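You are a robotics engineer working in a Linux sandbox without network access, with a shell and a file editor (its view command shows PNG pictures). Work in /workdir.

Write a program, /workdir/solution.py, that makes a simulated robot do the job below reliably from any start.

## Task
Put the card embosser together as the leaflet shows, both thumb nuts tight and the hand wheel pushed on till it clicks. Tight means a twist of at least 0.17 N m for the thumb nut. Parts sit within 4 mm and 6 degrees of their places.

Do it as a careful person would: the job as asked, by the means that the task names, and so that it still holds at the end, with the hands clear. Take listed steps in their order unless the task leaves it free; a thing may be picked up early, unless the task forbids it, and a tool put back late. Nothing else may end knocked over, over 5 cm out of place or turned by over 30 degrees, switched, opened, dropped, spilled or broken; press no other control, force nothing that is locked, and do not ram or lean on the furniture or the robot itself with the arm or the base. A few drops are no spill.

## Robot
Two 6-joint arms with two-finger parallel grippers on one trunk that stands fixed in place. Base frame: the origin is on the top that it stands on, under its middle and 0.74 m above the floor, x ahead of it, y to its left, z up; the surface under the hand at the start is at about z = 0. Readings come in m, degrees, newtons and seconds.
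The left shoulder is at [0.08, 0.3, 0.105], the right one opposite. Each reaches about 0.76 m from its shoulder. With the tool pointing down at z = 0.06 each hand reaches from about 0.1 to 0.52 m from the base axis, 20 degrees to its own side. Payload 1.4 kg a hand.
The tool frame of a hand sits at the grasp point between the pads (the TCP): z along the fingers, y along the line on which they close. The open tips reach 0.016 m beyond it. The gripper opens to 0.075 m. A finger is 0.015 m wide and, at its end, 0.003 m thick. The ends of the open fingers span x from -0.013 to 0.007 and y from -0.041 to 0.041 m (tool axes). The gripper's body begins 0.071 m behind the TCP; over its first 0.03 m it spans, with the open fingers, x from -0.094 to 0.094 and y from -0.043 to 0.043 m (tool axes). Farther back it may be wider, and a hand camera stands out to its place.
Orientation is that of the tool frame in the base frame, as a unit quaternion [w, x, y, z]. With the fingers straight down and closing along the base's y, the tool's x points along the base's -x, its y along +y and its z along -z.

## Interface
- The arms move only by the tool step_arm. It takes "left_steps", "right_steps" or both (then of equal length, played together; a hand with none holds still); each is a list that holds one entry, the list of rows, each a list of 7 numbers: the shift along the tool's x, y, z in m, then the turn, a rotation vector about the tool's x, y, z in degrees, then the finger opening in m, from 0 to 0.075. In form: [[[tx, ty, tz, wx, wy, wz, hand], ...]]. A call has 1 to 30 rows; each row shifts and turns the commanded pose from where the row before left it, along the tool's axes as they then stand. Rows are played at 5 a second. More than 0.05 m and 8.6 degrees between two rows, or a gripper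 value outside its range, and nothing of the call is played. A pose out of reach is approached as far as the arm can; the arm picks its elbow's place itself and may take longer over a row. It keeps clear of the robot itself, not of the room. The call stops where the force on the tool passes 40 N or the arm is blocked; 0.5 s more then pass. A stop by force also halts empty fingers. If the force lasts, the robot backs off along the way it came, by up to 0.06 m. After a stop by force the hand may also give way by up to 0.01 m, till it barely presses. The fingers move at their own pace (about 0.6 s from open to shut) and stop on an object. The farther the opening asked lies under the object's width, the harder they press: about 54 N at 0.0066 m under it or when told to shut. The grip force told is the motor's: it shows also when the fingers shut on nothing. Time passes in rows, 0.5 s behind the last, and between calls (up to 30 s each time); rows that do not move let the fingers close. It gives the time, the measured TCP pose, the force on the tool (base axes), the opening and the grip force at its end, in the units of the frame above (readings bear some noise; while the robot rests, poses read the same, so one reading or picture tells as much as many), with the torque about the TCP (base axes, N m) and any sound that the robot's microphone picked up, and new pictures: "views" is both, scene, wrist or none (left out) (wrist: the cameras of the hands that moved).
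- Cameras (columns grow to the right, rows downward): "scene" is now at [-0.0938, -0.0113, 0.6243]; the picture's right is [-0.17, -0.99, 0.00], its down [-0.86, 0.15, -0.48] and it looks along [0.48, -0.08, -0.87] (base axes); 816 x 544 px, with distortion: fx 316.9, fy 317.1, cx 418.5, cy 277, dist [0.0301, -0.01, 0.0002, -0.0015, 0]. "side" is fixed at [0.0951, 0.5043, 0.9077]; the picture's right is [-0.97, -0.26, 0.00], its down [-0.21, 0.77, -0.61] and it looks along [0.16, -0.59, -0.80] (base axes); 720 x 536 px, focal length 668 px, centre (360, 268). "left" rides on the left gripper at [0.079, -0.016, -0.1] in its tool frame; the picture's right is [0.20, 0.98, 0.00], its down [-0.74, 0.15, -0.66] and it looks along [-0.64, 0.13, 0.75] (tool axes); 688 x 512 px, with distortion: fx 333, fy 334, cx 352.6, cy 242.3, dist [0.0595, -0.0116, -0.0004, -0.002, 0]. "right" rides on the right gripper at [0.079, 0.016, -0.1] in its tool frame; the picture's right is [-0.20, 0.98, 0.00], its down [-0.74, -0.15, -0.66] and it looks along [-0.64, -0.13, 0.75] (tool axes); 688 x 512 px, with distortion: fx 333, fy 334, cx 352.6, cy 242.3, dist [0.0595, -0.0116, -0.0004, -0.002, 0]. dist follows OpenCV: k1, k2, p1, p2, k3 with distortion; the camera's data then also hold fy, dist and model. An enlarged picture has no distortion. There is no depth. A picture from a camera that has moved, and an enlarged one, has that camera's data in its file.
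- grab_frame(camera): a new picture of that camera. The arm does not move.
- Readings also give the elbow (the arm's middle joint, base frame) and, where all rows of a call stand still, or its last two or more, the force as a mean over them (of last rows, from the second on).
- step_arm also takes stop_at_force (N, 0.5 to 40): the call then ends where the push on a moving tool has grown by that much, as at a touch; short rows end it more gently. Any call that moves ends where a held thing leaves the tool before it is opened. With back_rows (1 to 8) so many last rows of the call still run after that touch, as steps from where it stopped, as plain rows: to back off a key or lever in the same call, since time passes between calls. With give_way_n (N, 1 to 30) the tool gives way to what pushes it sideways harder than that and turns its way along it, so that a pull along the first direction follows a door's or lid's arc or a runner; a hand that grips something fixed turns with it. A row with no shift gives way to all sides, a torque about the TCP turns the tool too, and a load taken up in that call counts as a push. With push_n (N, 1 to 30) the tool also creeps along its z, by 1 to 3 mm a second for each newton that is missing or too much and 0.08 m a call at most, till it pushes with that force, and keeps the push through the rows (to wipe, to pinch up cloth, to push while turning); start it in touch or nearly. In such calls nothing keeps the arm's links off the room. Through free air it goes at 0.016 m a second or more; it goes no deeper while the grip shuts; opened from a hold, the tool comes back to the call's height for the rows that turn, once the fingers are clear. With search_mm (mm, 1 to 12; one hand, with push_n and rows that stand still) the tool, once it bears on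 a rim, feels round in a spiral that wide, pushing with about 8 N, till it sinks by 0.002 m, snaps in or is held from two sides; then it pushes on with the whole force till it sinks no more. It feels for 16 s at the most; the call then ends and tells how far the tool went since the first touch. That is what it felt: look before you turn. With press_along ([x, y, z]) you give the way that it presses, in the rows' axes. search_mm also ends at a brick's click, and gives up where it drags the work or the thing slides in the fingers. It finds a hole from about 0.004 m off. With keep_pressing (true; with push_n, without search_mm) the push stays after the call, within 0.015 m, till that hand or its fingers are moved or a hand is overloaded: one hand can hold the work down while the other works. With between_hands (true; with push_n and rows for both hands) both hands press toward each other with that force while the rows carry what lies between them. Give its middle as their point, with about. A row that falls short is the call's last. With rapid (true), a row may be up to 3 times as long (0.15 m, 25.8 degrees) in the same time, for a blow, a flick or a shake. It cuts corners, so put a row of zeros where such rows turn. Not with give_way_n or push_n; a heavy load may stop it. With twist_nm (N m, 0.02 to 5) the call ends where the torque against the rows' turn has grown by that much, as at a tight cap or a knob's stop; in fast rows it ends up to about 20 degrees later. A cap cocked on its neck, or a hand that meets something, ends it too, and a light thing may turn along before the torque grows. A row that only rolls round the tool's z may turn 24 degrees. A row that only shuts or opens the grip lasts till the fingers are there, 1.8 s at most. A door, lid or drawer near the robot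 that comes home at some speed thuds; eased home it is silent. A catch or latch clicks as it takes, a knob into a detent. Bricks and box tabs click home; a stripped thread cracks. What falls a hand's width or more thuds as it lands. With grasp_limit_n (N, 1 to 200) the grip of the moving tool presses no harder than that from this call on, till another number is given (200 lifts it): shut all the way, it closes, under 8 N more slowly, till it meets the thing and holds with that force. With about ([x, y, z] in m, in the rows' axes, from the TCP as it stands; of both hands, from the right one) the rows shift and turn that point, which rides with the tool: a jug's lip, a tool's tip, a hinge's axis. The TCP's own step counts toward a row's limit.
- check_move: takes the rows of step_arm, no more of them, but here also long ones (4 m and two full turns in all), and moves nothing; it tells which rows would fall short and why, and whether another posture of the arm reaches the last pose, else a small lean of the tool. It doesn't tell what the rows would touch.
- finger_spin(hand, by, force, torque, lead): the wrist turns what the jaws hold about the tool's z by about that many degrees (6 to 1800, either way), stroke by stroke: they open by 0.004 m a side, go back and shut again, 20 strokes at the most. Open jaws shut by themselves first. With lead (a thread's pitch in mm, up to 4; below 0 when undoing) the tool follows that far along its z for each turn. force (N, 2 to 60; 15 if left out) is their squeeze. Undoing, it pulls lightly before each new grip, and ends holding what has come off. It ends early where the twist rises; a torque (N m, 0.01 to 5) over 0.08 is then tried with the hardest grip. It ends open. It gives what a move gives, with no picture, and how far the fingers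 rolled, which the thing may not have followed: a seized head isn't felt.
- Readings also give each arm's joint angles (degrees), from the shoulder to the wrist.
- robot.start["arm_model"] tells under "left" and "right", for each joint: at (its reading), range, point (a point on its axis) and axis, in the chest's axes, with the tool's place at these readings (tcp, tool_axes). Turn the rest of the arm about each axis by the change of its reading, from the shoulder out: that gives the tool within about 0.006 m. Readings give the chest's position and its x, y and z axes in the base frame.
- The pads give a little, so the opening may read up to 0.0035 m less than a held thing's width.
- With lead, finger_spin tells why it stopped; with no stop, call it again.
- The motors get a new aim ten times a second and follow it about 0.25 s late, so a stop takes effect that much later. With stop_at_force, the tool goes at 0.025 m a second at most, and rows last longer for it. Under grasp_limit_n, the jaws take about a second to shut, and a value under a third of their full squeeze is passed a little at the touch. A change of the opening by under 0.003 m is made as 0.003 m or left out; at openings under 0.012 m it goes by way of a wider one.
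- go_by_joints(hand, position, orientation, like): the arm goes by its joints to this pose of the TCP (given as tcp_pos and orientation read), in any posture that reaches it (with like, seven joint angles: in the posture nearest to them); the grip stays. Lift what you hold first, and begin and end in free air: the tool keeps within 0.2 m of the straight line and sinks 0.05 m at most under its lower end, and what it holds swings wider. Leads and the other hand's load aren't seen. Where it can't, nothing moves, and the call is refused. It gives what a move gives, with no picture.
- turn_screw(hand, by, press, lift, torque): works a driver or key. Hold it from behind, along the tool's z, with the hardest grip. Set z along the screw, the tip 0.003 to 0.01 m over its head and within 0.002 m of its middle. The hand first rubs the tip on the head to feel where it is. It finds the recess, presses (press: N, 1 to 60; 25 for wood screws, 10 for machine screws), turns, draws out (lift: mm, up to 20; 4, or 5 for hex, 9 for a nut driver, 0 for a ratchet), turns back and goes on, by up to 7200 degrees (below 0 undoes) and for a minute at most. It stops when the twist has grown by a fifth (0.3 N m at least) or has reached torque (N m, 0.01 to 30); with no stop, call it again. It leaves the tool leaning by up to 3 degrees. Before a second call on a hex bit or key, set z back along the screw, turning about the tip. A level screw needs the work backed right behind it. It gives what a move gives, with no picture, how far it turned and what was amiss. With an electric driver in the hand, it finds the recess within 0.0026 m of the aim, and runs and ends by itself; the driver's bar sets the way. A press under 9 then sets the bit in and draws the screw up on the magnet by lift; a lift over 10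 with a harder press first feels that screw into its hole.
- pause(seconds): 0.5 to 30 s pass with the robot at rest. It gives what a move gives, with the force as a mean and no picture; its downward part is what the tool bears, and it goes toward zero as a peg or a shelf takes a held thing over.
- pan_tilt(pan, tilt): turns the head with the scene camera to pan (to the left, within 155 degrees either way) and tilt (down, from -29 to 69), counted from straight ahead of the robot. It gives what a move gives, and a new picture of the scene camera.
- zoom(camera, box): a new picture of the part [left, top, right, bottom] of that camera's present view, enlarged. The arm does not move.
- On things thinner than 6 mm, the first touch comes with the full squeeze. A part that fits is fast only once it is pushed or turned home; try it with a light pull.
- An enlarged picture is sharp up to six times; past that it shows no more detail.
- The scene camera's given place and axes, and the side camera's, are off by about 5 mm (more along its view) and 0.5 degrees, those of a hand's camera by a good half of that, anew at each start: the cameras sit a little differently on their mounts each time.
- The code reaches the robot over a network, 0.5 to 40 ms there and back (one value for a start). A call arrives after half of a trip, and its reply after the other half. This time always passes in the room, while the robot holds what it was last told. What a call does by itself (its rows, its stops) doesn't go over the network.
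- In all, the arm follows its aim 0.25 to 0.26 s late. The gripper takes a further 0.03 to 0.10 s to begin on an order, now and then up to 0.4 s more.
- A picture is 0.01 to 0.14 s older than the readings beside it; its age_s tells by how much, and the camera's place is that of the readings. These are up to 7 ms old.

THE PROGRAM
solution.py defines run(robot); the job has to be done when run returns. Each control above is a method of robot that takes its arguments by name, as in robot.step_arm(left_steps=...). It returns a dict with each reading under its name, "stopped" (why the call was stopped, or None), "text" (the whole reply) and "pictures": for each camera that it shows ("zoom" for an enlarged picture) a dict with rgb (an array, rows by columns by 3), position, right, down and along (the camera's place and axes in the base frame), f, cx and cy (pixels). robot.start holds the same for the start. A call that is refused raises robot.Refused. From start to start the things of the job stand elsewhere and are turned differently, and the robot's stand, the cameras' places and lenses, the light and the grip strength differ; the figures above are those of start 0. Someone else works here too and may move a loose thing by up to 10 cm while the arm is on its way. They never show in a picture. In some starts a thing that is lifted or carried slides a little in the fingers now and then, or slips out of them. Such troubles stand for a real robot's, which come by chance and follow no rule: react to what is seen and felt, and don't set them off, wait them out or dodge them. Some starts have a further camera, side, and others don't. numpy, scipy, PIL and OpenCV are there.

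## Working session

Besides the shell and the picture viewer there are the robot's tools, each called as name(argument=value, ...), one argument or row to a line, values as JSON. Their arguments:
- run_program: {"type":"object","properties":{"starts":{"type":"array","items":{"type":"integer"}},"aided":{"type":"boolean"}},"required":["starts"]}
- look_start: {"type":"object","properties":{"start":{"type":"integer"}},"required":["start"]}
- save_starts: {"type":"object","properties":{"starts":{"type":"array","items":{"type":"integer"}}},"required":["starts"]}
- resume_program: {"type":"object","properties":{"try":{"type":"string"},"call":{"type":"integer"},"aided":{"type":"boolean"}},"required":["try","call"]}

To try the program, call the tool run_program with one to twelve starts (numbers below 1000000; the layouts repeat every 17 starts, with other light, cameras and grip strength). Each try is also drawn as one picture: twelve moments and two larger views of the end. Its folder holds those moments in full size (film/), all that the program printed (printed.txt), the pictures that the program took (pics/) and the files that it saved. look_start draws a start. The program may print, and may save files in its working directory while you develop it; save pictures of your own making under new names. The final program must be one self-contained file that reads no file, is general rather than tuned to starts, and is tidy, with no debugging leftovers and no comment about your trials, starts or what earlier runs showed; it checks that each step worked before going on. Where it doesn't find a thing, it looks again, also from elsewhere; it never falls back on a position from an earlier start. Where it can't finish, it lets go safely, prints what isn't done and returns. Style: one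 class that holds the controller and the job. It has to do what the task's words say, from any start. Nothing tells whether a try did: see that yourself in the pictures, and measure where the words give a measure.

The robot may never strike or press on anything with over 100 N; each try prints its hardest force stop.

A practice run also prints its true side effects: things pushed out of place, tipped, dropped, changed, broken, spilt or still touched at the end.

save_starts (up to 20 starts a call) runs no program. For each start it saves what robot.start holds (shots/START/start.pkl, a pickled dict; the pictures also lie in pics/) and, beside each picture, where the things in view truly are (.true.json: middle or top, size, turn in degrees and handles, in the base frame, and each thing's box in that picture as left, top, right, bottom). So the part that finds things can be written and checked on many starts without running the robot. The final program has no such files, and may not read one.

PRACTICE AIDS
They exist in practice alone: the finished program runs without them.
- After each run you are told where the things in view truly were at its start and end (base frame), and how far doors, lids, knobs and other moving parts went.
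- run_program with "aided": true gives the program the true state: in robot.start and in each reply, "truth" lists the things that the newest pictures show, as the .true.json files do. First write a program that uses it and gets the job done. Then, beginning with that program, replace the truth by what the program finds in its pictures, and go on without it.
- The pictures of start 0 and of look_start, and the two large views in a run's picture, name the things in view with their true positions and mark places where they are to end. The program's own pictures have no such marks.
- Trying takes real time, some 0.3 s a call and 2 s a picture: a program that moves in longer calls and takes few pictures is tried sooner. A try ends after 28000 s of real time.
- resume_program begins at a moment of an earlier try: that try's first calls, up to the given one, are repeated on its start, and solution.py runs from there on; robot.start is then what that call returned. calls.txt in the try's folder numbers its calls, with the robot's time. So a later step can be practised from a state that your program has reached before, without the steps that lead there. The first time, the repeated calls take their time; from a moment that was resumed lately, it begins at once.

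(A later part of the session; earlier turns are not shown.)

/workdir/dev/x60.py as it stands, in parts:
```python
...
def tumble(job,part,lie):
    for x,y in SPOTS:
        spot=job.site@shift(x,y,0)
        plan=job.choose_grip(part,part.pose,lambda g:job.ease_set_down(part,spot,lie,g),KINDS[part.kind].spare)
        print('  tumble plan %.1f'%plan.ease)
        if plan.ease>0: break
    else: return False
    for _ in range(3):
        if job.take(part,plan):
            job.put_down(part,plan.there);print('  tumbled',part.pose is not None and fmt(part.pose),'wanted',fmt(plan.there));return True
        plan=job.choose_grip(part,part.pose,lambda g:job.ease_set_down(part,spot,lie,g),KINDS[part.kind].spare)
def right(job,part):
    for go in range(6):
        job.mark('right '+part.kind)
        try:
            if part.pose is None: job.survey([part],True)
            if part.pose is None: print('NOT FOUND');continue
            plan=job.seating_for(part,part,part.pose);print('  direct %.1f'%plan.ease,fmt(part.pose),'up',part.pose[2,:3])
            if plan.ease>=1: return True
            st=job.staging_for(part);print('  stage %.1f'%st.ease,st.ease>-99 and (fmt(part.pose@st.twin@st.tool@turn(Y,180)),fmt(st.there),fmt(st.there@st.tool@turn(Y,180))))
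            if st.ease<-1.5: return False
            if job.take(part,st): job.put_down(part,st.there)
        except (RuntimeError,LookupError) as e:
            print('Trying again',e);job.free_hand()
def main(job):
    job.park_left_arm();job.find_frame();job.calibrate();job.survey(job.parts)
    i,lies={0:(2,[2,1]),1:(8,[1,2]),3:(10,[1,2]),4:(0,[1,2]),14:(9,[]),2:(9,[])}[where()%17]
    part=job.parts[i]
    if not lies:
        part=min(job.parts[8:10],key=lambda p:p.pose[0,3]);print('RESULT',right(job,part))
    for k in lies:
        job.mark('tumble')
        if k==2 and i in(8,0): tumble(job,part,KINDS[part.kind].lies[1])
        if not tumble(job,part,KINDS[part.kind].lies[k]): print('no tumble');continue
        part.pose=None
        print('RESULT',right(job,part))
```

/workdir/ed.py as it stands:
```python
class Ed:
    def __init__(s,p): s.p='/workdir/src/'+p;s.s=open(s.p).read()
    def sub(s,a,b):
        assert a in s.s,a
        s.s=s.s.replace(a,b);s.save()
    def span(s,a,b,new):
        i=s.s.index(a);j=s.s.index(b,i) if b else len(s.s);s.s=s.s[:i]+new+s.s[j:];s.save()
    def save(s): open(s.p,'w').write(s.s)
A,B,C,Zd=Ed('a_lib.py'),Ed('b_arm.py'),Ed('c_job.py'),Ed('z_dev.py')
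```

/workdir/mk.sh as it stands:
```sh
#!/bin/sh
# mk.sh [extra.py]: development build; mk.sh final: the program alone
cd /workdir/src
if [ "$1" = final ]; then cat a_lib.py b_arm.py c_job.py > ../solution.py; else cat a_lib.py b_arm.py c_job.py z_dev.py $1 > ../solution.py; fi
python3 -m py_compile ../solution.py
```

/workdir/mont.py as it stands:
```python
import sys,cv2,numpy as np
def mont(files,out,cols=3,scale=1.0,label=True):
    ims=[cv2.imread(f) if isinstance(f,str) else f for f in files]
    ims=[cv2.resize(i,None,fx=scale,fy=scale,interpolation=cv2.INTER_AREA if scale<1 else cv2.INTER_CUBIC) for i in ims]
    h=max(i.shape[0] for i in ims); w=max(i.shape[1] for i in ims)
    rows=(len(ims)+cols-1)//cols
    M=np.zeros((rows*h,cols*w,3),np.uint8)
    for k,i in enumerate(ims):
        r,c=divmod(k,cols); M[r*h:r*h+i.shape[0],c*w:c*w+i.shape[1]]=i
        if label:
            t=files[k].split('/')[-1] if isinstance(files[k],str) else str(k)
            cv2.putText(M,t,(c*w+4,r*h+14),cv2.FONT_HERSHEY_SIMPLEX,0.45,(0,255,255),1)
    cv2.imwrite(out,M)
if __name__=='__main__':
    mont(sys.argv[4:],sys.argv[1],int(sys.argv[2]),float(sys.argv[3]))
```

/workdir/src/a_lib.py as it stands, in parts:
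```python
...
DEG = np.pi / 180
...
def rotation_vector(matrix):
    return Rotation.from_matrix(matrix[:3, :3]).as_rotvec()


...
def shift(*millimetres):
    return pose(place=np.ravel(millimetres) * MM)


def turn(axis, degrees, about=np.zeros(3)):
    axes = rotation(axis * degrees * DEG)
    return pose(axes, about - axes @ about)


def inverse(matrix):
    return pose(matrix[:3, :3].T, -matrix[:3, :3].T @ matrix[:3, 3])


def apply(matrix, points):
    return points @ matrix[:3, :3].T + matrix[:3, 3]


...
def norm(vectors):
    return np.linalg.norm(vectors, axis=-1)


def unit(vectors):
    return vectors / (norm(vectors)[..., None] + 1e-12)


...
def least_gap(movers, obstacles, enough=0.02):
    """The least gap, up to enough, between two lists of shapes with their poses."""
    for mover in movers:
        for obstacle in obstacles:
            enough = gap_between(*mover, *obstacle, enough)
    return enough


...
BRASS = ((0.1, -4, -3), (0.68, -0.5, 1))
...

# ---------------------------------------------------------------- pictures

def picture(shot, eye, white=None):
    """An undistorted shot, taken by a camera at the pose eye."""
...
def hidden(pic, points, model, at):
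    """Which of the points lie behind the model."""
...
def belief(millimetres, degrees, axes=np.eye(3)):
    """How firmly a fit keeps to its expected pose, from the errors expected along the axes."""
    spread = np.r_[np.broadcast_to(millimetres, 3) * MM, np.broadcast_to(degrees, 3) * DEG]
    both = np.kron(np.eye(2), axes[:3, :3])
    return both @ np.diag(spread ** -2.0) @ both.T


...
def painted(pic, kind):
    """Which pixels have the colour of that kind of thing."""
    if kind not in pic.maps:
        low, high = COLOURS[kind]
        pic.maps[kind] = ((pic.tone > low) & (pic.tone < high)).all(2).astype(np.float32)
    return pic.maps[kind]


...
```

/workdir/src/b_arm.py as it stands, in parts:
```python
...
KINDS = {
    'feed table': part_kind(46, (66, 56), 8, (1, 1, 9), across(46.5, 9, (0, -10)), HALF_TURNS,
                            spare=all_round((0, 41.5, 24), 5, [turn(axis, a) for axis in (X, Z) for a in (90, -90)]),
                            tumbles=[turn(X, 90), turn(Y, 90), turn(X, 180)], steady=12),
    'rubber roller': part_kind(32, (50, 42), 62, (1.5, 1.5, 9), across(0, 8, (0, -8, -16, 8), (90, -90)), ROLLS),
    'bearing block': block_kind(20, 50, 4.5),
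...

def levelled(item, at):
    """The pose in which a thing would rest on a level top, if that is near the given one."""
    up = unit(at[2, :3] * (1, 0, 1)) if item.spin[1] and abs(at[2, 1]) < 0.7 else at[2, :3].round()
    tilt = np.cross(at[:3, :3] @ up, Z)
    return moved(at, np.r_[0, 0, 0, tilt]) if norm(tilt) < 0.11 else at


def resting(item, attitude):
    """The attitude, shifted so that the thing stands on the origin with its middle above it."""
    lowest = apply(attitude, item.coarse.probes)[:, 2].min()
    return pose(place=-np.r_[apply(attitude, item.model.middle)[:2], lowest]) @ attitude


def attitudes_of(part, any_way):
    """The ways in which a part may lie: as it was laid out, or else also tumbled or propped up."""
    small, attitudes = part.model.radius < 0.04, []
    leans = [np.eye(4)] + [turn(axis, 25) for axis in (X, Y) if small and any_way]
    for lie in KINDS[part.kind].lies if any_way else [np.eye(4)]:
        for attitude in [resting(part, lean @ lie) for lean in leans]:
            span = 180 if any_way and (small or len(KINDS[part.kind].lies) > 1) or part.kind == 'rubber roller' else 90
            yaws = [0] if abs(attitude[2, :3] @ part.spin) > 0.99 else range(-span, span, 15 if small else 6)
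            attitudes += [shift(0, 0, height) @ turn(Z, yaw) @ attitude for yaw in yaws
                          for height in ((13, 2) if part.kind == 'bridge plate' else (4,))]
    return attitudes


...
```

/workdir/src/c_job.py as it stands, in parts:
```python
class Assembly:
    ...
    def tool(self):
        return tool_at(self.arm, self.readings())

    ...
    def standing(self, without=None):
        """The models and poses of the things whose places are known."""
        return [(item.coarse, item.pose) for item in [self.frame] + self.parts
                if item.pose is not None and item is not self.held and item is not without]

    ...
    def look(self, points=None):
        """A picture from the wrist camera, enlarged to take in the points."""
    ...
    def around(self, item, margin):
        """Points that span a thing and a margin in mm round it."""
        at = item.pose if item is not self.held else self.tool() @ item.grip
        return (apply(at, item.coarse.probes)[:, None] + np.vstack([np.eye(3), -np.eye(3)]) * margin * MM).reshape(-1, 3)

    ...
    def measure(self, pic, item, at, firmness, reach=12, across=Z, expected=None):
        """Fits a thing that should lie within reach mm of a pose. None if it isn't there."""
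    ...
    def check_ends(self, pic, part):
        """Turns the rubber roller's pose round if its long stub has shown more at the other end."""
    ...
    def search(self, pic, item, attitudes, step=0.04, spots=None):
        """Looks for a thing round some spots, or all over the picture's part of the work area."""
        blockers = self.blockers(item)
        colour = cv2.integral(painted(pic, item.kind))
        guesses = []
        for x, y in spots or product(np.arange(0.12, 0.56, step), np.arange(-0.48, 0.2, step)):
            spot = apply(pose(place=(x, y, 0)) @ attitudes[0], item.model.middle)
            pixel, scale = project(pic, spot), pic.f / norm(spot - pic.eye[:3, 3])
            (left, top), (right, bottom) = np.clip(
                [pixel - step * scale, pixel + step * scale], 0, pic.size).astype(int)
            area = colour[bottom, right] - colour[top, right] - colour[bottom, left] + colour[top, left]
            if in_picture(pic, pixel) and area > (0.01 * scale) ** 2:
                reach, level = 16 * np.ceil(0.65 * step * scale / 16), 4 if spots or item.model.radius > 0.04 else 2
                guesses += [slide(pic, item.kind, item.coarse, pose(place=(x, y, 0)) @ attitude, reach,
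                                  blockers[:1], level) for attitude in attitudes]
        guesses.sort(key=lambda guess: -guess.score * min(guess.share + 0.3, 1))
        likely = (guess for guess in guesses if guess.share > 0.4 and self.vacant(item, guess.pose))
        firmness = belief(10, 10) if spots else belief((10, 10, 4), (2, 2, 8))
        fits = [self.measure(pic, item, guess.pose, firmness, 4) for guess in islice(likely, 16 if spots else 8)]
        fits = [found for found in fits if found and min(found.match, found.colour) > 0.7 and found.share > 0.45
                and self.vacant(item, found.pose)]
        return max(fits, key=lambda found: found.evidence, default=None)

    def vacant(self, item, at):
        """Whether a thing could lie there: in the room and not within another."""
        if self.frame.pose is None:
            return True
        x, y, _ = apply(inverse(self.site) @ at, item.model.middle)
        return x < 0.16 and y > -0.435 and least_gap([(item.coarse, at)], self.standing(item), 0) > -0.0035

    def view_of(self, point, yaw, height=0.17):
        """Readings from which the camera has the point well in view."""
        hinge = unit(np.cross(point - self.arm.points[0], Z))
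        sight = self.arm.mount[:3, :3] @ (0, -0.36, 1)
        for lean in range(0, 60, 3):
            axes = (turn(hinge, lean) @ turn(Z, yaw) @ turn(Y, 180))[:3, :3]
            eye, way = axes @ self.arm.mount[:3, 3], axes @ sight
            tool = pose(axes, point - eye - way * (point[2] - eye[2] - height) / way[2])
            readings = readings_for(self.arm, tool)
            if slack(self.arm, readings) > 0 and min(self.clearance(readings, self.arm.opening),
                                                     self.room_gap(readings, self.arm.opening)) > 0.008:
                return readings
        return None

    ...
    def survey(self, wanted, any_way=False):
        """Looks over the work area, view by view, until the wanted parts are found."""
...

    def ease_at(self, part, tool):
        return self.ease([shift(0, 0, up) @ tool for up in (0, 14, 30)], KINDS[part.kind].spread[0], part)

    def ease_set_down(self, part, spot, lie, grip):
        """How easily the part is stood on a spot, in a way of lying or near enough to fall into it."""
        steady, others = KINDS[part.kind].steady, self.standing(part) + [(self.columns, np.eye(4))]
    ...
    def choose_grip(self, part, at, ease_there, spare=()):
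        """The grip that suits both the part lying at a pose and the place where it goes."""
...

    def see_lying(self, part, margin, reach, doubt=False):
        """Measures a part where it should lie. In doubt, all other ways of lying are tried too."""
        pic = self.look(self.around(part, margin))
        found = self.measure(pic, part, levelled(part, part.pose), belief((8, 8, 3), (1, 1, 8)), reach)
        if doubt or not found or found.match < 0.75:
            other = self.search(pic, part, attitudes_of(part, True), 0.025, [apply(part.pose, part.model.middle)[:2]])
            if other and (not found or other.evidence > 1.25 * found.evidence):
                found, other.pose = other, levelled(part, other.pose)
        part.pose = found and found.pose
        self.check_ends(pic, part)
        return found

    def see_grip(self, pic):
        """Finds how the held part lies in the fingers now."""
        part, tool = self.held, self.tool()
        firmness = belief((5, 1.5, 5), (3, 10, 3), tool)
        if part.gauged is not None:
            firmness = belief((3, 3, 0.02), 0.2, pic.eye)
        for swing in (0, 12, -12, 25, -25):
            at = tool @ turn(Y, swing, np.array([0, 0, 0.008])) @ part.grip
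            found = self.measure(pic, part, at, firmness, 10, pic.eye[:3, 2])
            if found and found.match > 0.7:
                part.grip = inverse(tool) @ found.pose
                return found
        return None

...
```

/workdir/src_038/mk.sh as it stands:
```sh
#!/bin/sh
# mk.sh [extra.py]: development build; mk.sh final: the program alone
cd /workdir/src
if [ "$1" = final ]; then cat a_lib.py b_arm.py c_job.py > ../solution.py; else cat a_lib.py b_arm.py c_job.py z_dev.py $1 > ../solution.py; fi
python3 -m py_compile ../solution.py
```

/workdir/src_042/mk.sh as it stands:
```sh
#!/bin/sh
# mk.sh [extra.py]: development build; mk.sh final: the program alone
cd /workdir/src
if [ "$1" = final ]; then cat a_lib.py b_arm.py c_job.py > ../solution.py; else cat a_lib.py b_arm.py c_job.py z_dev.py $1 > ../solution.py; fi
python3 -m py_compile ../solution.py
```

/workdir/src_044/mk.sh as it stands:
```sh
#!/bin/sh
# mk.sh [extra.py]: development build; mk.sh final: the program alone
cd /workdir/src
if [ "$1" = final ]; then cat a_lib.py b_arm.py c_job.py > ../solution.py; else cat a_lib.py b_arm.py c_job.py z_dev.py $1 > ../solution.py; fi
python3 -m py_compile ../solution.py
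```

```bash
cd /workdir && cat > /tmp/e.py <<'E'
from ed import *
A.span("BRASS = ","\n\n# ---------------------------------------------------------------- pictures",'''BRASS = [((0.1, -4, -3), (0.68, -0.5, 1)), ((-0.07, -4, 0), (0.11, -0.2, 1))]  # plain and glaring
COLOURS = {
    'frame': [((-1, -0.18, -3), (-0.18, 0.15, 1))],
    'feed table': [((0.17, -0.1, -3), (0.68, 0.32, 1))],
    'rubber roller': [((-0.15, -0.2, -4), (0.25, 0.25, -0.65))],
    'fluted roller': [((-0.1, -0.2, -1.5), (0.16, 0.1, 1))],
    'bearing block': BRASS,
    'pressure block': [((0.62, -0.35, -3), (2, 0.4, 1))],
    'bridge plate': [((-0.14, -0.1, -0.4), (0.1, 0.12, 1))],
    'thumb nut': BRASS,
    'hand wheel': [((-0.02, 0.2, -3), (0.6, 1.2, 1))],
}
''')
A.sub('''        low, high = COLOURS[kind]
        pic.maps[kind] = ((pic.tone > low) & (pic.tone < high)).all(2).astype(np.float32)''','''        within = [((pic.tone > low) & (pic.tone < high)).all(2) for low, high in COLOURS[kind]]
        pic.maps[kind] = np.any(within, 0).astype(np.float32)''')
B.sub("if norm(tilt) < 0.11 else at","if norm(tilt) < (0.25 if small(item) else 0.11) else at")
B.sub('''def levelled(item''','''def small(item):
    return item.model.radius < 0.04


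def likest(part, at, like):
    """Of the poses in which the part looks the same as at one, the nearest to another."""
    at = max((at @ twin for twin in KINDS[part.kind].twins), key=lambda twin: (twin * like)[:3, :3].sum())
    return at @ turn(part.spin, rotation_vector(inverse(at) @ like) @ part.spin / DEG)


def levelled(item''')
B.span("    small, attitudes = part","    return attitudes",'''    lies = KINDS[part.kind].lies if any_way else [np.eye(4)]
    leans = [np.eye(4)] + [turn(axis, 25) for axis in (X, Y) if small(part) and any_way]
    span, attitudes = 180 if len(lies) > 1 or part.kind == 'rubber roller' else 90, []
    for attitude in [resting(part, lean @ lie) for lie in lies for lean in leans]:
        yaws = [0] if abs(attitude[2, :3] @ part.spin) > 0.99 else range(-span, span, 15 if small(part) else 6)
        attitudes += [shift(0, 0, height) @ turn(Z, yaw) @ attitude for yaw in yaws
                      for height in ((13, 2) if part.kind == 'bridge plate' else (4,))]
''')
C.sub("4 if spots or item.model.radius > 0.04 else 2","2 if small(item) and not spots else 4")
C.sub("self.vacant(item, guess.pose)","self.vacant(pic, item, guess.pose)")
C.sub("self.vacant(item, found.pose)","self.vacant(pic, item, found.pose)")
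C.span("    def vacant(","    def view_of(",'''    def vacant(self, pic, item, at):
        """Whether a thing could lie there: in the room, not within another, and not just in front
        of another of its colour, which would then be what the picture shows."""
        if self.frame.pose is None:
            return True
        x, y, _ = apply(inverse(self.site) @ at, item.model.middle)
        behind = apply(at, item.model.inside)
        behind += unit(behind - pic.eye[:3, 3]) * 0.025
        return (x < 0.16 and y > -0.435 and least_gap([(item.coarse, at)], self.standing(item), 0) > -0.0035
                and all(hidden(pic, behind, other.coarse, other.pose).mean() < 0.5 for other in self.parts
                        if other is not item and other.pose is not None and COLOURS[other.kind] == COLOURS[item.kind]))

''')
C.span("    def see_lying(self","    def see_grip(",'''    def see_lying(self, part, margin, reach, doubt=False):
        """Measures a part where it should lie. In doubt, all other ways of lying are tried too."""
        pic, firmness = self.look(self.around(part, margin)), belief((8, 8, 3), (1, 1, 8))
        found = self.measure(pic, part, levelled(part, part.pose), firmness, reach)
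        if doubt or not found or found.match < 0.75:
            other = self.search(pic, part, attitudes_of(part, True), 0.025, [apply(part.pose, part.model.middle)[:2]])
            other = other and self.measure(pic, part, levelled(part, likest(part, other.pose, part.pose)), firmness, 3)
            if other and (not found or other.evidence > 1.25 * found.evidence):
                found, part.votes = other, 0.0
        part.pose = found and found.pose
        self.check_ends(pic, part)
        return found

''')
C.sub('''    def ease_at(self, part, tool):
''','''    def ease_at(self, part, tool):
        """How easily the hand comes down on a lying part, leaning no more than keeps it in view."""
        if tool[2, 2] > -np.cos(53 * DEG):
            return -99.0
''')
E
python3 /tmp/e.py && python3 - <<'E'
s=open('/workdir/dev/x60.py').read()
s=s.replace("        plan=job.choose_grip(part,part.pose,lambda g:job.ease_set_down(part,spot,lie,g),KINDS[part.kind].spare)\ndef right","        if part.pose is None: job.survey([part],True)\n        plan=job.choose_grip(part,part.pose,lambda g:job.ease_set_down(part,spot,lie,g),KINDS[part.kind].spare)\ndef right")
s=s.replace("14:(9,[]),","6:(5,[2,1]),14:(9,[]),")
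open('/workdir/dev/x60.py','w').write(s)
E
./mk.sh /workdir/dev/x60.py
```

```text
(no output)
```

run_program(
  starts=[0,1,3,4,6],
)

```text
start 0: the program ran to its end; ended at 80 s after 33 calls; force stops 0; side effects: none; picture: runs/046_start0/film.png
truly, at the start (base frame, m): rubber roller middle [0.409, -0.305, 0.022], turned 172.0 degrees; fluted roller middle [0.47, -0.324, 0.022], turned 172.0 degrees; bearing block middle [0.282, -0.304, 0.016], turned -98.0 degrees; pressure block middle [0.236, -0.297, 0.015], turned -98.0 degrees; bearing block middle [0.276, -0.348, 0.016], turned -98.0 degrees; pressure block middle [0.229, -0.341, 0.015], turned -98.0 degrees; bridge plate middle [0.347, -0.261, 0.018], turned -98.0 degrees; feed table middle [0.263, -0.218, 0.03], turned -98.0 degrees; thumb nut middle [0.271, -0.394, 0.013], turned -98.0 degrees; thumb nut middle [0.222, -0.387, 0.013], turned -98.0 degrees; hand wheel middle [0.329, -0.387, 0.032], turned -8.0 degrees; parts board middle [0.359, -0.303, 0.007], turned -98.0 degrees; tie ribbon middle [0.364, 0.105, 0.001]; leaflet middle [0.634, -0.27, 0.133], turned -90.0 degrees; leaflet middle [0.634, 0.16, 0.133], turned -90.0 degrees; leaflet middle [0.634, 0.59, 0.133], turned -90.0 degrees
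truly, at the end (base frame, m): rubber roller middle [0.409, -0.305, 0.022], turned 172.0 degrees; fluted roller middle [0.47, -0.324, 0.022], turned 172.0 degrees; bearing block middle [0.236, -0.11, 0.01], turned -60.0 degrees; pressure block middle [0.236, -0.297, 0.015], turned -98.0 degrees; bearing block middle [0.276, -0.348, 0.016], turned -98.0 degrees; pressure block middle [0.229, -0.341, 0.015], turned -98.0 degrees; bridge plate middle [0.347, -0.261, 0.018], turned -98.0 degrees; feed table middle [0.263, -0.218, 0.03], turned -98.0 degrees; thumb nut middle [0.271, -0.394, 0.013], turned -98.0 degrees; thumb nut middle [0.222, -0.387, 0.013], turned -98.0 degrees; hand wheel middle [0.329, -0.387, 0.032], turned -8.0 degrees; tie ribbon middle [0.364, 0.105, 0.001]; parts board middle [0.359, -0.303, 0.007], turned -98.0 degrees; leaflet middle [0.634, 0.59, 0.133], turned -90.0 degrees; leaflet middle [0.634, 0.16, 0.133], turned -90.0 degrees; leaflet middle [0.634, -0.27, 0.133], turned -90.0 degrees
EXC LookupError('the bearing block has left the fingers')
== call 33 t 80 real 85 end unfitted ['feed table', 'rubber roller']

start 1: the program ran to its end; ended at 203 s after 87 calls; force stops 0; side effects: none; picture: runs/046_start1/film.png
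truly, at the start (base frame, m): rubber roller middle [0.406, -0.261, 0.022], turned -179.0 degrees; fluted roller middle [0.469, -0.27, 0.022], turned -179.0 degrees; bearing block middle [0.281, -0.28, 0.016], turned -89.0 degrees; pressure block middle [0.234, -0.281, 0.015], turned -89.0 degrees; bearing block middle [0.281, -0.325, 0.016], turned -89.0 degrees; pressure block middle [0.234, -0.326, 0.015], turned -89.0 degrees; bridge plate middle [0.338, -0.227, 0.018], turned -89.0 degrees; feed table middle [0.247, -0.199, 0.03], turned -89.0 degrees; thumb nut middle [0.284, -0.371, 0.013], turned -89.0 degrees; thumb nut middle [0.234, -0.372, 0.013], turned -89.0 degrees; hand wheel middle [0.34, -0.355, 0.032], turned 1.0 degrees; parts board middle [0.356, -0.267, 0.007], turned -89.0 degrees; tie ribbon middle [0.364, 0.105, 0.001]; leaflet middle [0.634, -0.27, 0.133], turned -90.0 degrees; leaflet middle [0.634, 0.16, 0.133], turned -90.0 degrees; leaflet middle [0.634, 0.59, 0.133], turned -90.0 degrees
truly, at the end (base frame, m): rubber roller middle [0.406, -0.261, 0.022], turned -179.0 degrees; fluted roller middle [0.469, -0.27, 0.022], turned -179.0 degrees; bearing block middle [0.281, -0.28, 0.016], turned -89.0 degrees; pressure block middle [0.234, -0.281, 0.015], turned -89.0 degrees; bearing block middle [0.281, -0.325, 0.016], turned -89.0 degrees; pressure block middle [0.234, -0.326, 0.015], turned -89.0 degrees; bridge plate middle [0.338, -0.227, 0.018], turned -89.0 degrees; feed table middle [0.247, -0.199, 0.03], turned -89.0 degrees; thumb nut middle [0.234, -0.05, 0.007], turned 24.0 degrees; thumb nut middle [0.234, -0.372, 0.013], turned -89.0 degrees; hand wheel middle [0.34, -0.355, 0.032], turned 1.0 degrees; tie ribbon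 middle [0.364, 0.105, 0.001]; parts board middle [0.356, -0.267, 0.007], turned -89.0 degrees; leaflet middle [0.634, 0.59, 0.133], turned -90.0 degrees; leaflet middle [0.634, 0.16, 0.133], turned -90.0 degrees; leaflet middle [0.634, -0.27, 0.133], turned -90.0 degrees
EXC LookupError('the thumb nut has left the fingers')
== call 87 t 203 real 194 end unfitted ['feed table', 'rubber roller']

start 3: the program ran to its end; ended at 359 s after 148 calls; force stops 0; side effects: none; picture: runs/046_start3/film.png
truly, at the start (base frame, m): rubber roller middle [0.395, -0.267, 0.022], turned -170.0 degrees; fluted roller middle [0.459, -0.266, 0.022], turned -170.0 degrees; bearing block middle [0.275, -0.305, 0.016], turned -80.0 degrees; pressure block middle [0.228, -0.313, 0.015], turned -80.0 degrees; bearing block middle [0.282, -0.349, 0.016], turned -80.0 degrees; pressure block middle [0.236, -0.357, 0.015], turned -80.0 degrees; bridge plate middle [0.323, -0.244, 0.018], turned -80.0 degrees; feed table middle [0.229, -0.229, 0.03], turned -80.0 degrees; thumb nut middle [0.292, -0.394, 0.013], turned -80.0 degrees; thumb nut middle [0.243, -0.403, 0.013], turned -80.0 degrees; hand wheel middle [0.345, -0.37, 0.032], turned 10.0 degrees; parts board middle [0.348, -0.28, 0.007], turned -80.0 degrees; tie ribbon middle [0.364, 0.105, 0.001]; leaflet middle [0.634, -0.27, 0.133], turned -90.0 degrees; leaflet middle [0.634, 0.16, 0.133], turned -90.0 degrees; leaflet middle [0.634, 0.59, 0.133], turned -90.0 degrees
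truly, at the end (base frame, m): rubber roller middle [0.395, -0.267, 0.022], turned -170.0 degrees; fluted roller middle [0.459, -0.266, 0.022], turned -170.0 degrees; bearing block middle [0.275, -0.305, 0.016], turned -80.0 degrees; pressure block middle [0.228, -0.313, 0.015], turned -80.0 degrees; bearing block middle [0.282, -0.349, 0.016], turned -80.0 degrees; pressure block middle [0.236, -0.357, 0.015], turned -80.0 degrees; bridge plate middle [0.323, -0.244, 0.018], turned -80.0 degrees; feed table middle [0.229, -0.229, 0.03], turned -80.0 degrees; thumb nut middle [0.292, -0.394, 0.013], turned -80.0 degrees; thumb nut middle [0.243, -0.403, 0.013], turned -80.0 degrees; hand wheel middle [0.238, -0.097, 0.026], turned 90.0 degrees; parts board middle [0.348, -0.28, 0.007], turned -80.0 degrees; tie ribbon middle [0.364, 0.105, 0.001]; leaflet middle [0.634, 0.59, 0.133], turned -90.0 degrees; leaflet middle [0.634, 0.16, 0.133], turned -90.0 degrees; leaflet middle [0.634, -0.27, 0.133], turned -90.0 degrees
== call 148 t 359 real 326 end unfitted ['feed table', 'rubber roller']

start 4: the program ran to its end; ended at 200 s after 75 calls; force stops 0; side effects: none; picture: runs/046_start4/film.png
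truly, at the start (base frame, m): rubber roller middle [0.392, -0.296, 0.022], turned -168.0 degrees; fluted roller middle [0.455, -0.293, 0.022], turned -168.0 degrees; bearing block middle [0.273, -0.339, 0.016], turned -78.0 degrees; pressure block middle [0.227, -0.348, 0.015], turned -78.0 degrees; bearing block middle [0.282, -0.383, 0.016], turned -78.0 degrees; pressure block middle [0.236, -0.392, 0.015], turned -78.0 degrees; bridge plate middle [0.319, -0.276, 0.018], turned -78.0 degrees; feed table middle [0.224, -0.265, 0.03], turned -78.0 degrees; thumb nut middle [0.293, -0.427, 0.013], turned -78.0 degrees; thumb nut middle [0.244, -0.438, 0.013], turned -78.0 degrees; hand wheel middle [0.345, -0.401, 0.032], turned 12.0 degrees; parts board middle [0.344, -0.311, 0.007], turned -78.0 degrees; tie ribbon middle [0.364, 0.105, 0.001]; leaflet middle [0.634, -0.27, 0.133], turned -90.0 degrees; leaflet middle [0.634, 0.16, 0.133], turned -90.0 degrees; leaflet middle [0.634, 0.59, 0.133], turned -90.0 degrees
truly, at the end (base frame, m): rubber roller middle [0.392, -0.296, 0.022], turned -168.0 degrees; fluted roller middle [0.455, -0.293, 0.022], turned -168.0 degrees; bearing block middle [0.273, -0.339, 0.016], turned -78.0 degrees; pressure block middle [0.227, -0.348, 0.015], turned -78.0 degrees; bearing block middle [0.282, -0.383, 0.016], turned -78.0 degrees; pressure block middle [0.236, -0.392, 0.015], turned -78.0 degrees; bridge plate middle [0.319, -0.276, 0.018], turned -78.0 degrees; feed table middle [0.233, -0.1, 0.043], turned 91.0 degrees; thumb nut middle [0.293, -0.427, 0.013], turned -78.0 degrees; thumb nut middle [0.244, -0.438, 0.013], turned -78.0 degrees; hand wheel middle [0.345, -0.401, 0.032], turned 12.0 degrees;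 parts board middle [0.344, -0.311, 0.007], turned -78.0 degrees; tie ribbon middle [0.364, 0.105, 0.001]; leaflet middle [0.634, 0.59, 0.133], turned -90.0 degrees; leaflet middle [0.634, 0.16, 0.133], turned -90.0 degrees; leaflet middle [0.634, -0.27, 0.133], turned -90.0 degrees
EXC RuntimeError('there is no clear way')
== call 75 t 200 real 189 end unfitted ['feed table', 'rubber roller']

start 6: the program ran to its end; ended at 427 s after 195 calls; force stops 0; side effects: none; picture: runs/046_start6/film.png
truly, at the start (base frame, m): rubber roller middle [0.409, -0.317, 0.022], turned 175.0 degrees; fluted roller middle [0.471, -0.332, 0.022], turned 175.0 degrees; bearing block middle [0.283, -0.322, 0.016], turned -95.0 degrees; pressure block middle [0.236, -0.318, 0.015], turned -95.0 degrees; bearing block middle [0.279, -0.367, 0.016], turned -95.0 degrees; pressure block middle [0.232, -0.363, 0.015], turned -95.0 degrees; bridge plate middle [0.346, -0.276, 0.018], turned -95.0 degrees; feed table middle [0.259, -0.237, 0.03], turned -95.0 degrees; thumb nut middle [0.277, -0.413, 0.013], turned -95.0 degrees; thumb nut middle [0.227, -0.408, 0.013], turned -95.0 degrees; hand wheel middle [0.334, -0.403, 0.032], turned -5.0 degrees; parts board middle [0.36, -0.317, 0.007], turned -95.0 degrees; tie ribbon middle [0.364, 0.105, 0.001]; leaflet middle [0.634, -0.27, 0.133], turned -90.0 degrees; leaflet middle [0.634, 0.16, 0.133], turned -90.0 degrees; leaflet middle [0.634, 0.59, 0.133], turned -90.0 degrees
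truly, at the end (base frame, m): rubber roller middle [0.409, -0.317, 0.022], turned 175.0 degrees; fluted roller middle [0.471, -0.332, 0.022], turned 175.0 degrees; bearing block middle [0.283, -0.322, 0.016], turned -95.0 degrees; pressure block middle [0.234, -0.103, 0.009], turned 90.0 degrees; bearing block middle [0.279, -0.367, 0.016], turned -95.0 degrees; pressure block middle [0.232, -0.363, 0.015], turned -95.0 degrees; bridge plate middle [0.346, -0.276, 0.018], turned -95.0 degrees; feed table middle [0.259, -0.237, 0.03], turned -95.0 degrees; thumb nut middle [0.277, -0.413, 0.013], turned -95.0 degrees; thumb nut middle [0.227, -0.408, 0.013], turned -95.0 degrees; hand wheel middle [0.334, -0.403, 0.032], turned -5.0 degrees; tie ribbon middle [0.364, 0.105, 0.001]; parts board middle [0.36, -0.317, 0.007], turned -95.0 degrees; leaflet middle [0.634, 0.59, 0.133], turned -90.0 degrees; leaflet middle [0.634, 0.16, 0.133], turned -90.0 degrees; leaflet middle [0.634, -0.27, 0.133], turned -90.0 degrees
== call 195 t 427 real 328 end unfitted ['feed table', 'rubber roller']
```

```bash
cd /workdir && for s in 0 1 3 4 6; do echo "--- $s"; awk '/== call|direct/{f=1} f' runs/046_start$s/log.txt | grep -v "search\|grasp miss\|gripped\|moored\|^ *File\|== call" | sed 's/  */ /g' | cut -c1-110 | head -34; done
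```

```text
--- 0
 tumble plan 2.8
 ! 33 step_arm stopped in row 2 (right hand): the held thing left the tool; the commanded pose is now the meas
Traceback (most recent call last):
LookupError: the bearing block has left the fingers

--- 1
 tumble plan 2.8
 tumbled [ 237.7 -112.5 15.4] [-91.8 51.5 91.6] wanted [ 239.7 -105.6 11.6] [-82.6 47.2 96.7]
 direct -99.0 [ 240.4 -118.1 10.2] [-73. 95.4 119.4] up [-0.71 0.71 0. ]
 stage 0.4 ('[ 232.5 -104.3 22.3] [-36.2 21. 115.6]', '[236.3 -45.6 1.3] [ -9.5 5.4 120.2]', '[241.1 -53.7 18.
 direct 3.3 [232.4 -47.1 2. ] [ -0.6 0.2 120.6] up [-0.01 -0. 1. ]
RESULT True
 tumble plan 2.0
 ! 87 step_arm stopped in row 5 (right hand): the held thing left the tool; the commanded pose is now the meas
Traceback (most recent call last):
LookupError: the thumb nut has left the fingers

--- 3
 tumble plan 2.2
 tumbled [ 238.3 -114.4 12.1] [ 29.9 -110. -110. ] wanted [ 234.8 -106.4 12. ] [ 27. -101.9 -117.3]
 direct -99.0 [ 241.9 -117.1 7.2] [89.5 0.2 -0.2] up [-0. 1. 0.01]
 stage 2.1 ('[ 241.9 -117. 19.9] [-0.2 0.5 90. ]', '[ 234.8 -106.4 8.8] [90. -0.3 -0.3]', '[ 234.8 -106.4 21.5
 direct -99.0 [ 233.6 -109.7 10.5] [89.6 -0. -0.1] up [-0. 1. 0.01]
 stage 1.5 ('[ 230.8 -117.3 20.2] [ 24.1 -34.5 67. ]', '[ 234.8 -106.4 26. ] [ 7.8 2.1 29.6]', '[230.6 -99. 35
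 direct 3.3 [ 234. -112.1 28.8] [-0.8 2.8 30.2] up [-0.05 -0. 1. ]
RESULT True
 tumble plan 2.2
 tumbled [ 237.3 -114.9 11.8] [-87.6 -23.8 23.9] wanted [ 234.8 -106.4 12. ] [-80. -21.2 24.4]
 direct -99.0 [ 240.7 -118.1 7. ] [-90.6 0.1 0.1] up [-0. -1. -0.01]
 stage 0.7 ('[ 239.7 -111.8 18. ] [-26.5 22.5 97.4]', '[ 234.8 -106.4 26. ] [ -6.3 6.3 -90.2]', '[ 224.8 -106.
 direct 3.3 [ 234.7 -100.3 27.6] [ -1.6 -1.3 -91. ] up [ 0.03 -0. 1. ]
RESULT True
--- 4
 tumble plan 4.0
 tumbled [237.2 -70.3 43. ] [90. 0.5 0.9] wanted [238.9 -73.5 42.9] [90. 0.4 0.4]
 direct -99.0 [238.1 -73.1 36.6] [89.2 0.7 0.2] up [-0.01 1. 0.01]
 stage 3.4 ('[ 238.7 -104.6 85.5] [ 37.9 38.8 -83.6]', '[239.1 -97.5 -0.1] [ 0. 0. 90.4]', '[190.7 -97.9 32.1]
 direct -99.0 [267. -94.8 55.2] [ 70. -68. -68.] up [0. 1. 0.]
 stage 3.4 ('[234.9 -95.7 103.6] [ 75.3 1. -161.7]', '[239.1 -97.5 -0.1] [ 0. 0. 90.4]', '[190.7 -97.9 32.1] [
Trying again there is no clear way
 direct -99.0 [267. -94.8 55.2] [ 70. -68. -68.] up [0. 1. 0.]
 stage 3.4 ('[234.9 -95.7 103.6] [ 75.3 1. -161.7]', '[239.1 -97.5 -0.1] [ 0. 0. 90.4]', '[190.7 -97.9 32.1] [
Trying again there is no clear way
 direct -99.0 [267. -94.8 55.2] [ 70. -68. -68.] up [0. 1. 0.]
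 stage 3.4 ('[234.9 -95.7 103.6] [ 75.3 1. -161.7]', '[239.1 -97.5 -0.1] [ 0. 0. 90.4]', '[190.7 -97.9 32.1] [
Trying again there is no clear way
 direct -99.0 [267. -94.8 55.2] [ 70. -68. -68.] up [0. 1. 0.]
 stage 3.4 ('[234.9 -95.7 103.6] [ 75.3 1. -161.7]', '[239.1 -97.5 -0.1] [ 0. 0. 90.4]', '[190.7 -97.9 32.1] [
Trying again there is no clear way
 direct -99.0 [267. -94.8 55.2] [ 70. -68. -68.] up [0. 1. 0.]
 stage 3.4 ('[234.9 -95.7 103.6] [ 75.3 1. -161.7]', '[239.1 -97.5 -0.1] [ 0. 0. 90.4]', '[190.7 -97.9 32.1] [
Trying again the feed table isn't between the fingers
RESULT None
 tumble plan 3.9
Traceback (most recent call last):
RuntimeError: there is no clear way
--- 6
 tumble plan 1.6
 tumbled [219.8 -96.8 11.7] [87.8 24.2 24.6] wanted [221.5 -95.1 15.6] [109.1 29.1 19.6]
 direct -99.0 [ 231.1 -112.2 2.6] [ 28.9 -111.2 -109.7] up [ 0.01 1. -0.01]
 stage 0.4 ('[ 226.6 -104.2 16.7] [ -0.9 -0.3 -60.3]', '[225.7 -93.3 9.6] [90. -0.1 -0.1]', '[ 225.7 -102.3 23
 direct -99.0 [222.3 -96.4 8.3] [90.5 0.3 -0.1] up [-0. 1. -0.01]
 stage 1.9 ('[222.3 -99.5 21.1] [-19.1 19.4 88.7]', '[ 222.3 -102.3 3.5] [-17.2 17.3 -88.9]', '[ 216. -102.3 2
 direct 3.9 [ 228.7 -104.2 0.3] [ 0.6 0. -89.9] up [-0.01 0.01 1. ]
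RESULT True
 tumble plan 2.2
 tumbled [ 230.8 -113.4 10.8] [-90.9 51.4 90.6] wanted [ 229.8 -109.5 10.1] [-69.6 40.3 103.2]
 see 126 pressure block NONE
 direct -99.0 [ 231.5 -113.7 3.2] [-90.3 54. 90.1] up [-1. 0.01 -0.01]
 stage 0.8 ('[ 227.2 -105.6 17.4] [-0.7 0.5 28.9]', '[ 217.8 -106.8 10.9] [-23.4 87.8 23.4]', '[ 225.7 -102.3 
 direct -99.0 [ 215.2 -109.1 8.8] [-23.7 88. 23.3] up [-1. -0. -0.]
 stage 1.7 ('[ 216.8 -108.1 21. ] [ 7.6 -29.1 29.3]', '[224. -99.4 4. ] [ 23. -13.3 118.1]', '[221.3 -94.7 23.
 see 157 pressure block NONE
 see 157 pressure block NONE
 ! 158 step_arm stopped in row 1 (right hand): the held thing left the tool; the commanded pose is now the mea
Trying again the pressure block has left the fingers
 direct 0.6 [ 226.7 -104.1 -7.6] [ 0. 0.9 117.7] up [-0.01 0.01 1. ]
 stage 0.6 ('[ 227.8 -105.6 17.9] [ 10.3 -5.3 117.3]', '[ 225.7 -102.3 -0.1] [ 0. 0. -0.1]', '[ 223.6 -102.3 2
 direct 3.6 [ 223.6 -104.5 -1.6] [ 0.1 -0.5 0.3] up [0.01 0. 1. ]
RESULT True
```

```bash
cd /workdir && R=runs/046_start4; ls $R/o0[4-7]*; grep "search.*match\|see " $R/log.txt | tail -6 | cut -c1-130; python3 mont.py v/a.png 3 0.75 $R/o054.jpg $R/o056.jpg runs/046_start6/o157.jpg runs/046_start6/o126.jpg runs/046_start0/o032.jpg runs/046_start1/o084.jpg
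```

```text
runs/046_start4/o041.jpg
runs/046_start4/o044.jpg
runs/046_start4/o046.jpg
runs/046_start4/o048.jpg
runs/046_start4/o050.jpg
runs/046_start4/o052.jpg
runs/046_start4/o053.jpg
runs/046_start4/o055.jpg
runs/046_start4/o063.jpg
runs/046_start4/o066.jpg
runs/046_start4/o068.jpg
runs/046_start4/o070.jpg
   search 17 thumb nut 1.3s match 0.99 colour 1.00 share 1.00 [ 248.8 -437.4    4.5] [-0.5 -0.7 -0. ]
   search 17 thumb nut 1.0s match 0.97 colour 1.00 share 0.99 [ 297.7 -429.7    2.5] [-0. -0.  0.]
   search 19 hand wheel 0.7s match 0.80 colour 1.00 share 0.90 [ 349.2 -400.7   31.3] [-0.2  0.  12.4]
   search 52 feed table 10.0s match 0.82 colour 0.84 share 0.82 [232.8 -76.4  36.3] [89.8  2.1  2. ]
   search 53 feed table 2.5s match 0.84 colour 1.00 share 0.85 [237.8 -72.8  34.4] [87.8  0.8  0.4]
   search 55 feed table 2.0s match 0.72 colour 0.77 share 1.00 [266.7 -94.8  54.9] [ 69.7 -67.7 -68.1][ WARN:0@0.005] global loadsave.cpp:275 findDecoder imread_('runs/046_start4/o054.jpg'): can't open/read file: check file path/integrity
[ WARN:0@0.005] global loadsave.cpp:275 findDecoder imread_('runs/046_start4/o056.jpg'): can't open/read file: check file path/integrity
[ WARN:0@0.010] global loadsave.cpp:275 findDecoder imread_('runs/046_start1/o084.jpg'): can't open/read file: check file path/integrity
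Traceback (most recent call last):
  File "/workdir/mont.py", line 15, in <module>
    mont(sys.argv[4:],sys.argv[1],int(sys.argv[2]),float(sys.argv[3]))
    ~~~~^^^^^^^^^^^^^^^^^^^^^^^^^^^^^^^^^^^^^^^^^^^^^^^^^^^^^^^^^^^^^^
  File "/workdir/mont.py", line 4, in mont
    ims=[cv2.resize(i,None,fx=scale,fy=scale,interpolation=cv2.INTER_AREA if scale<1 else cv2.INTER_CUBIC) for i in ims]
         ~~~~~~~~~~^^^^^^^^^^^^^^^^^^^^^^^^^^^^^^^^^^^^^^^^^^^^^^^^^^^^^^^^^^^^^^^^^^^^^^^^^^^^^^^^^^^^^^^
cv2.error: OpenCV(4.12.0) /io/opencv/modules/imgproc/src/resize.cpp:4208: error: (-215:Assertion failed) !ssize.empty() in function 'resize'
```

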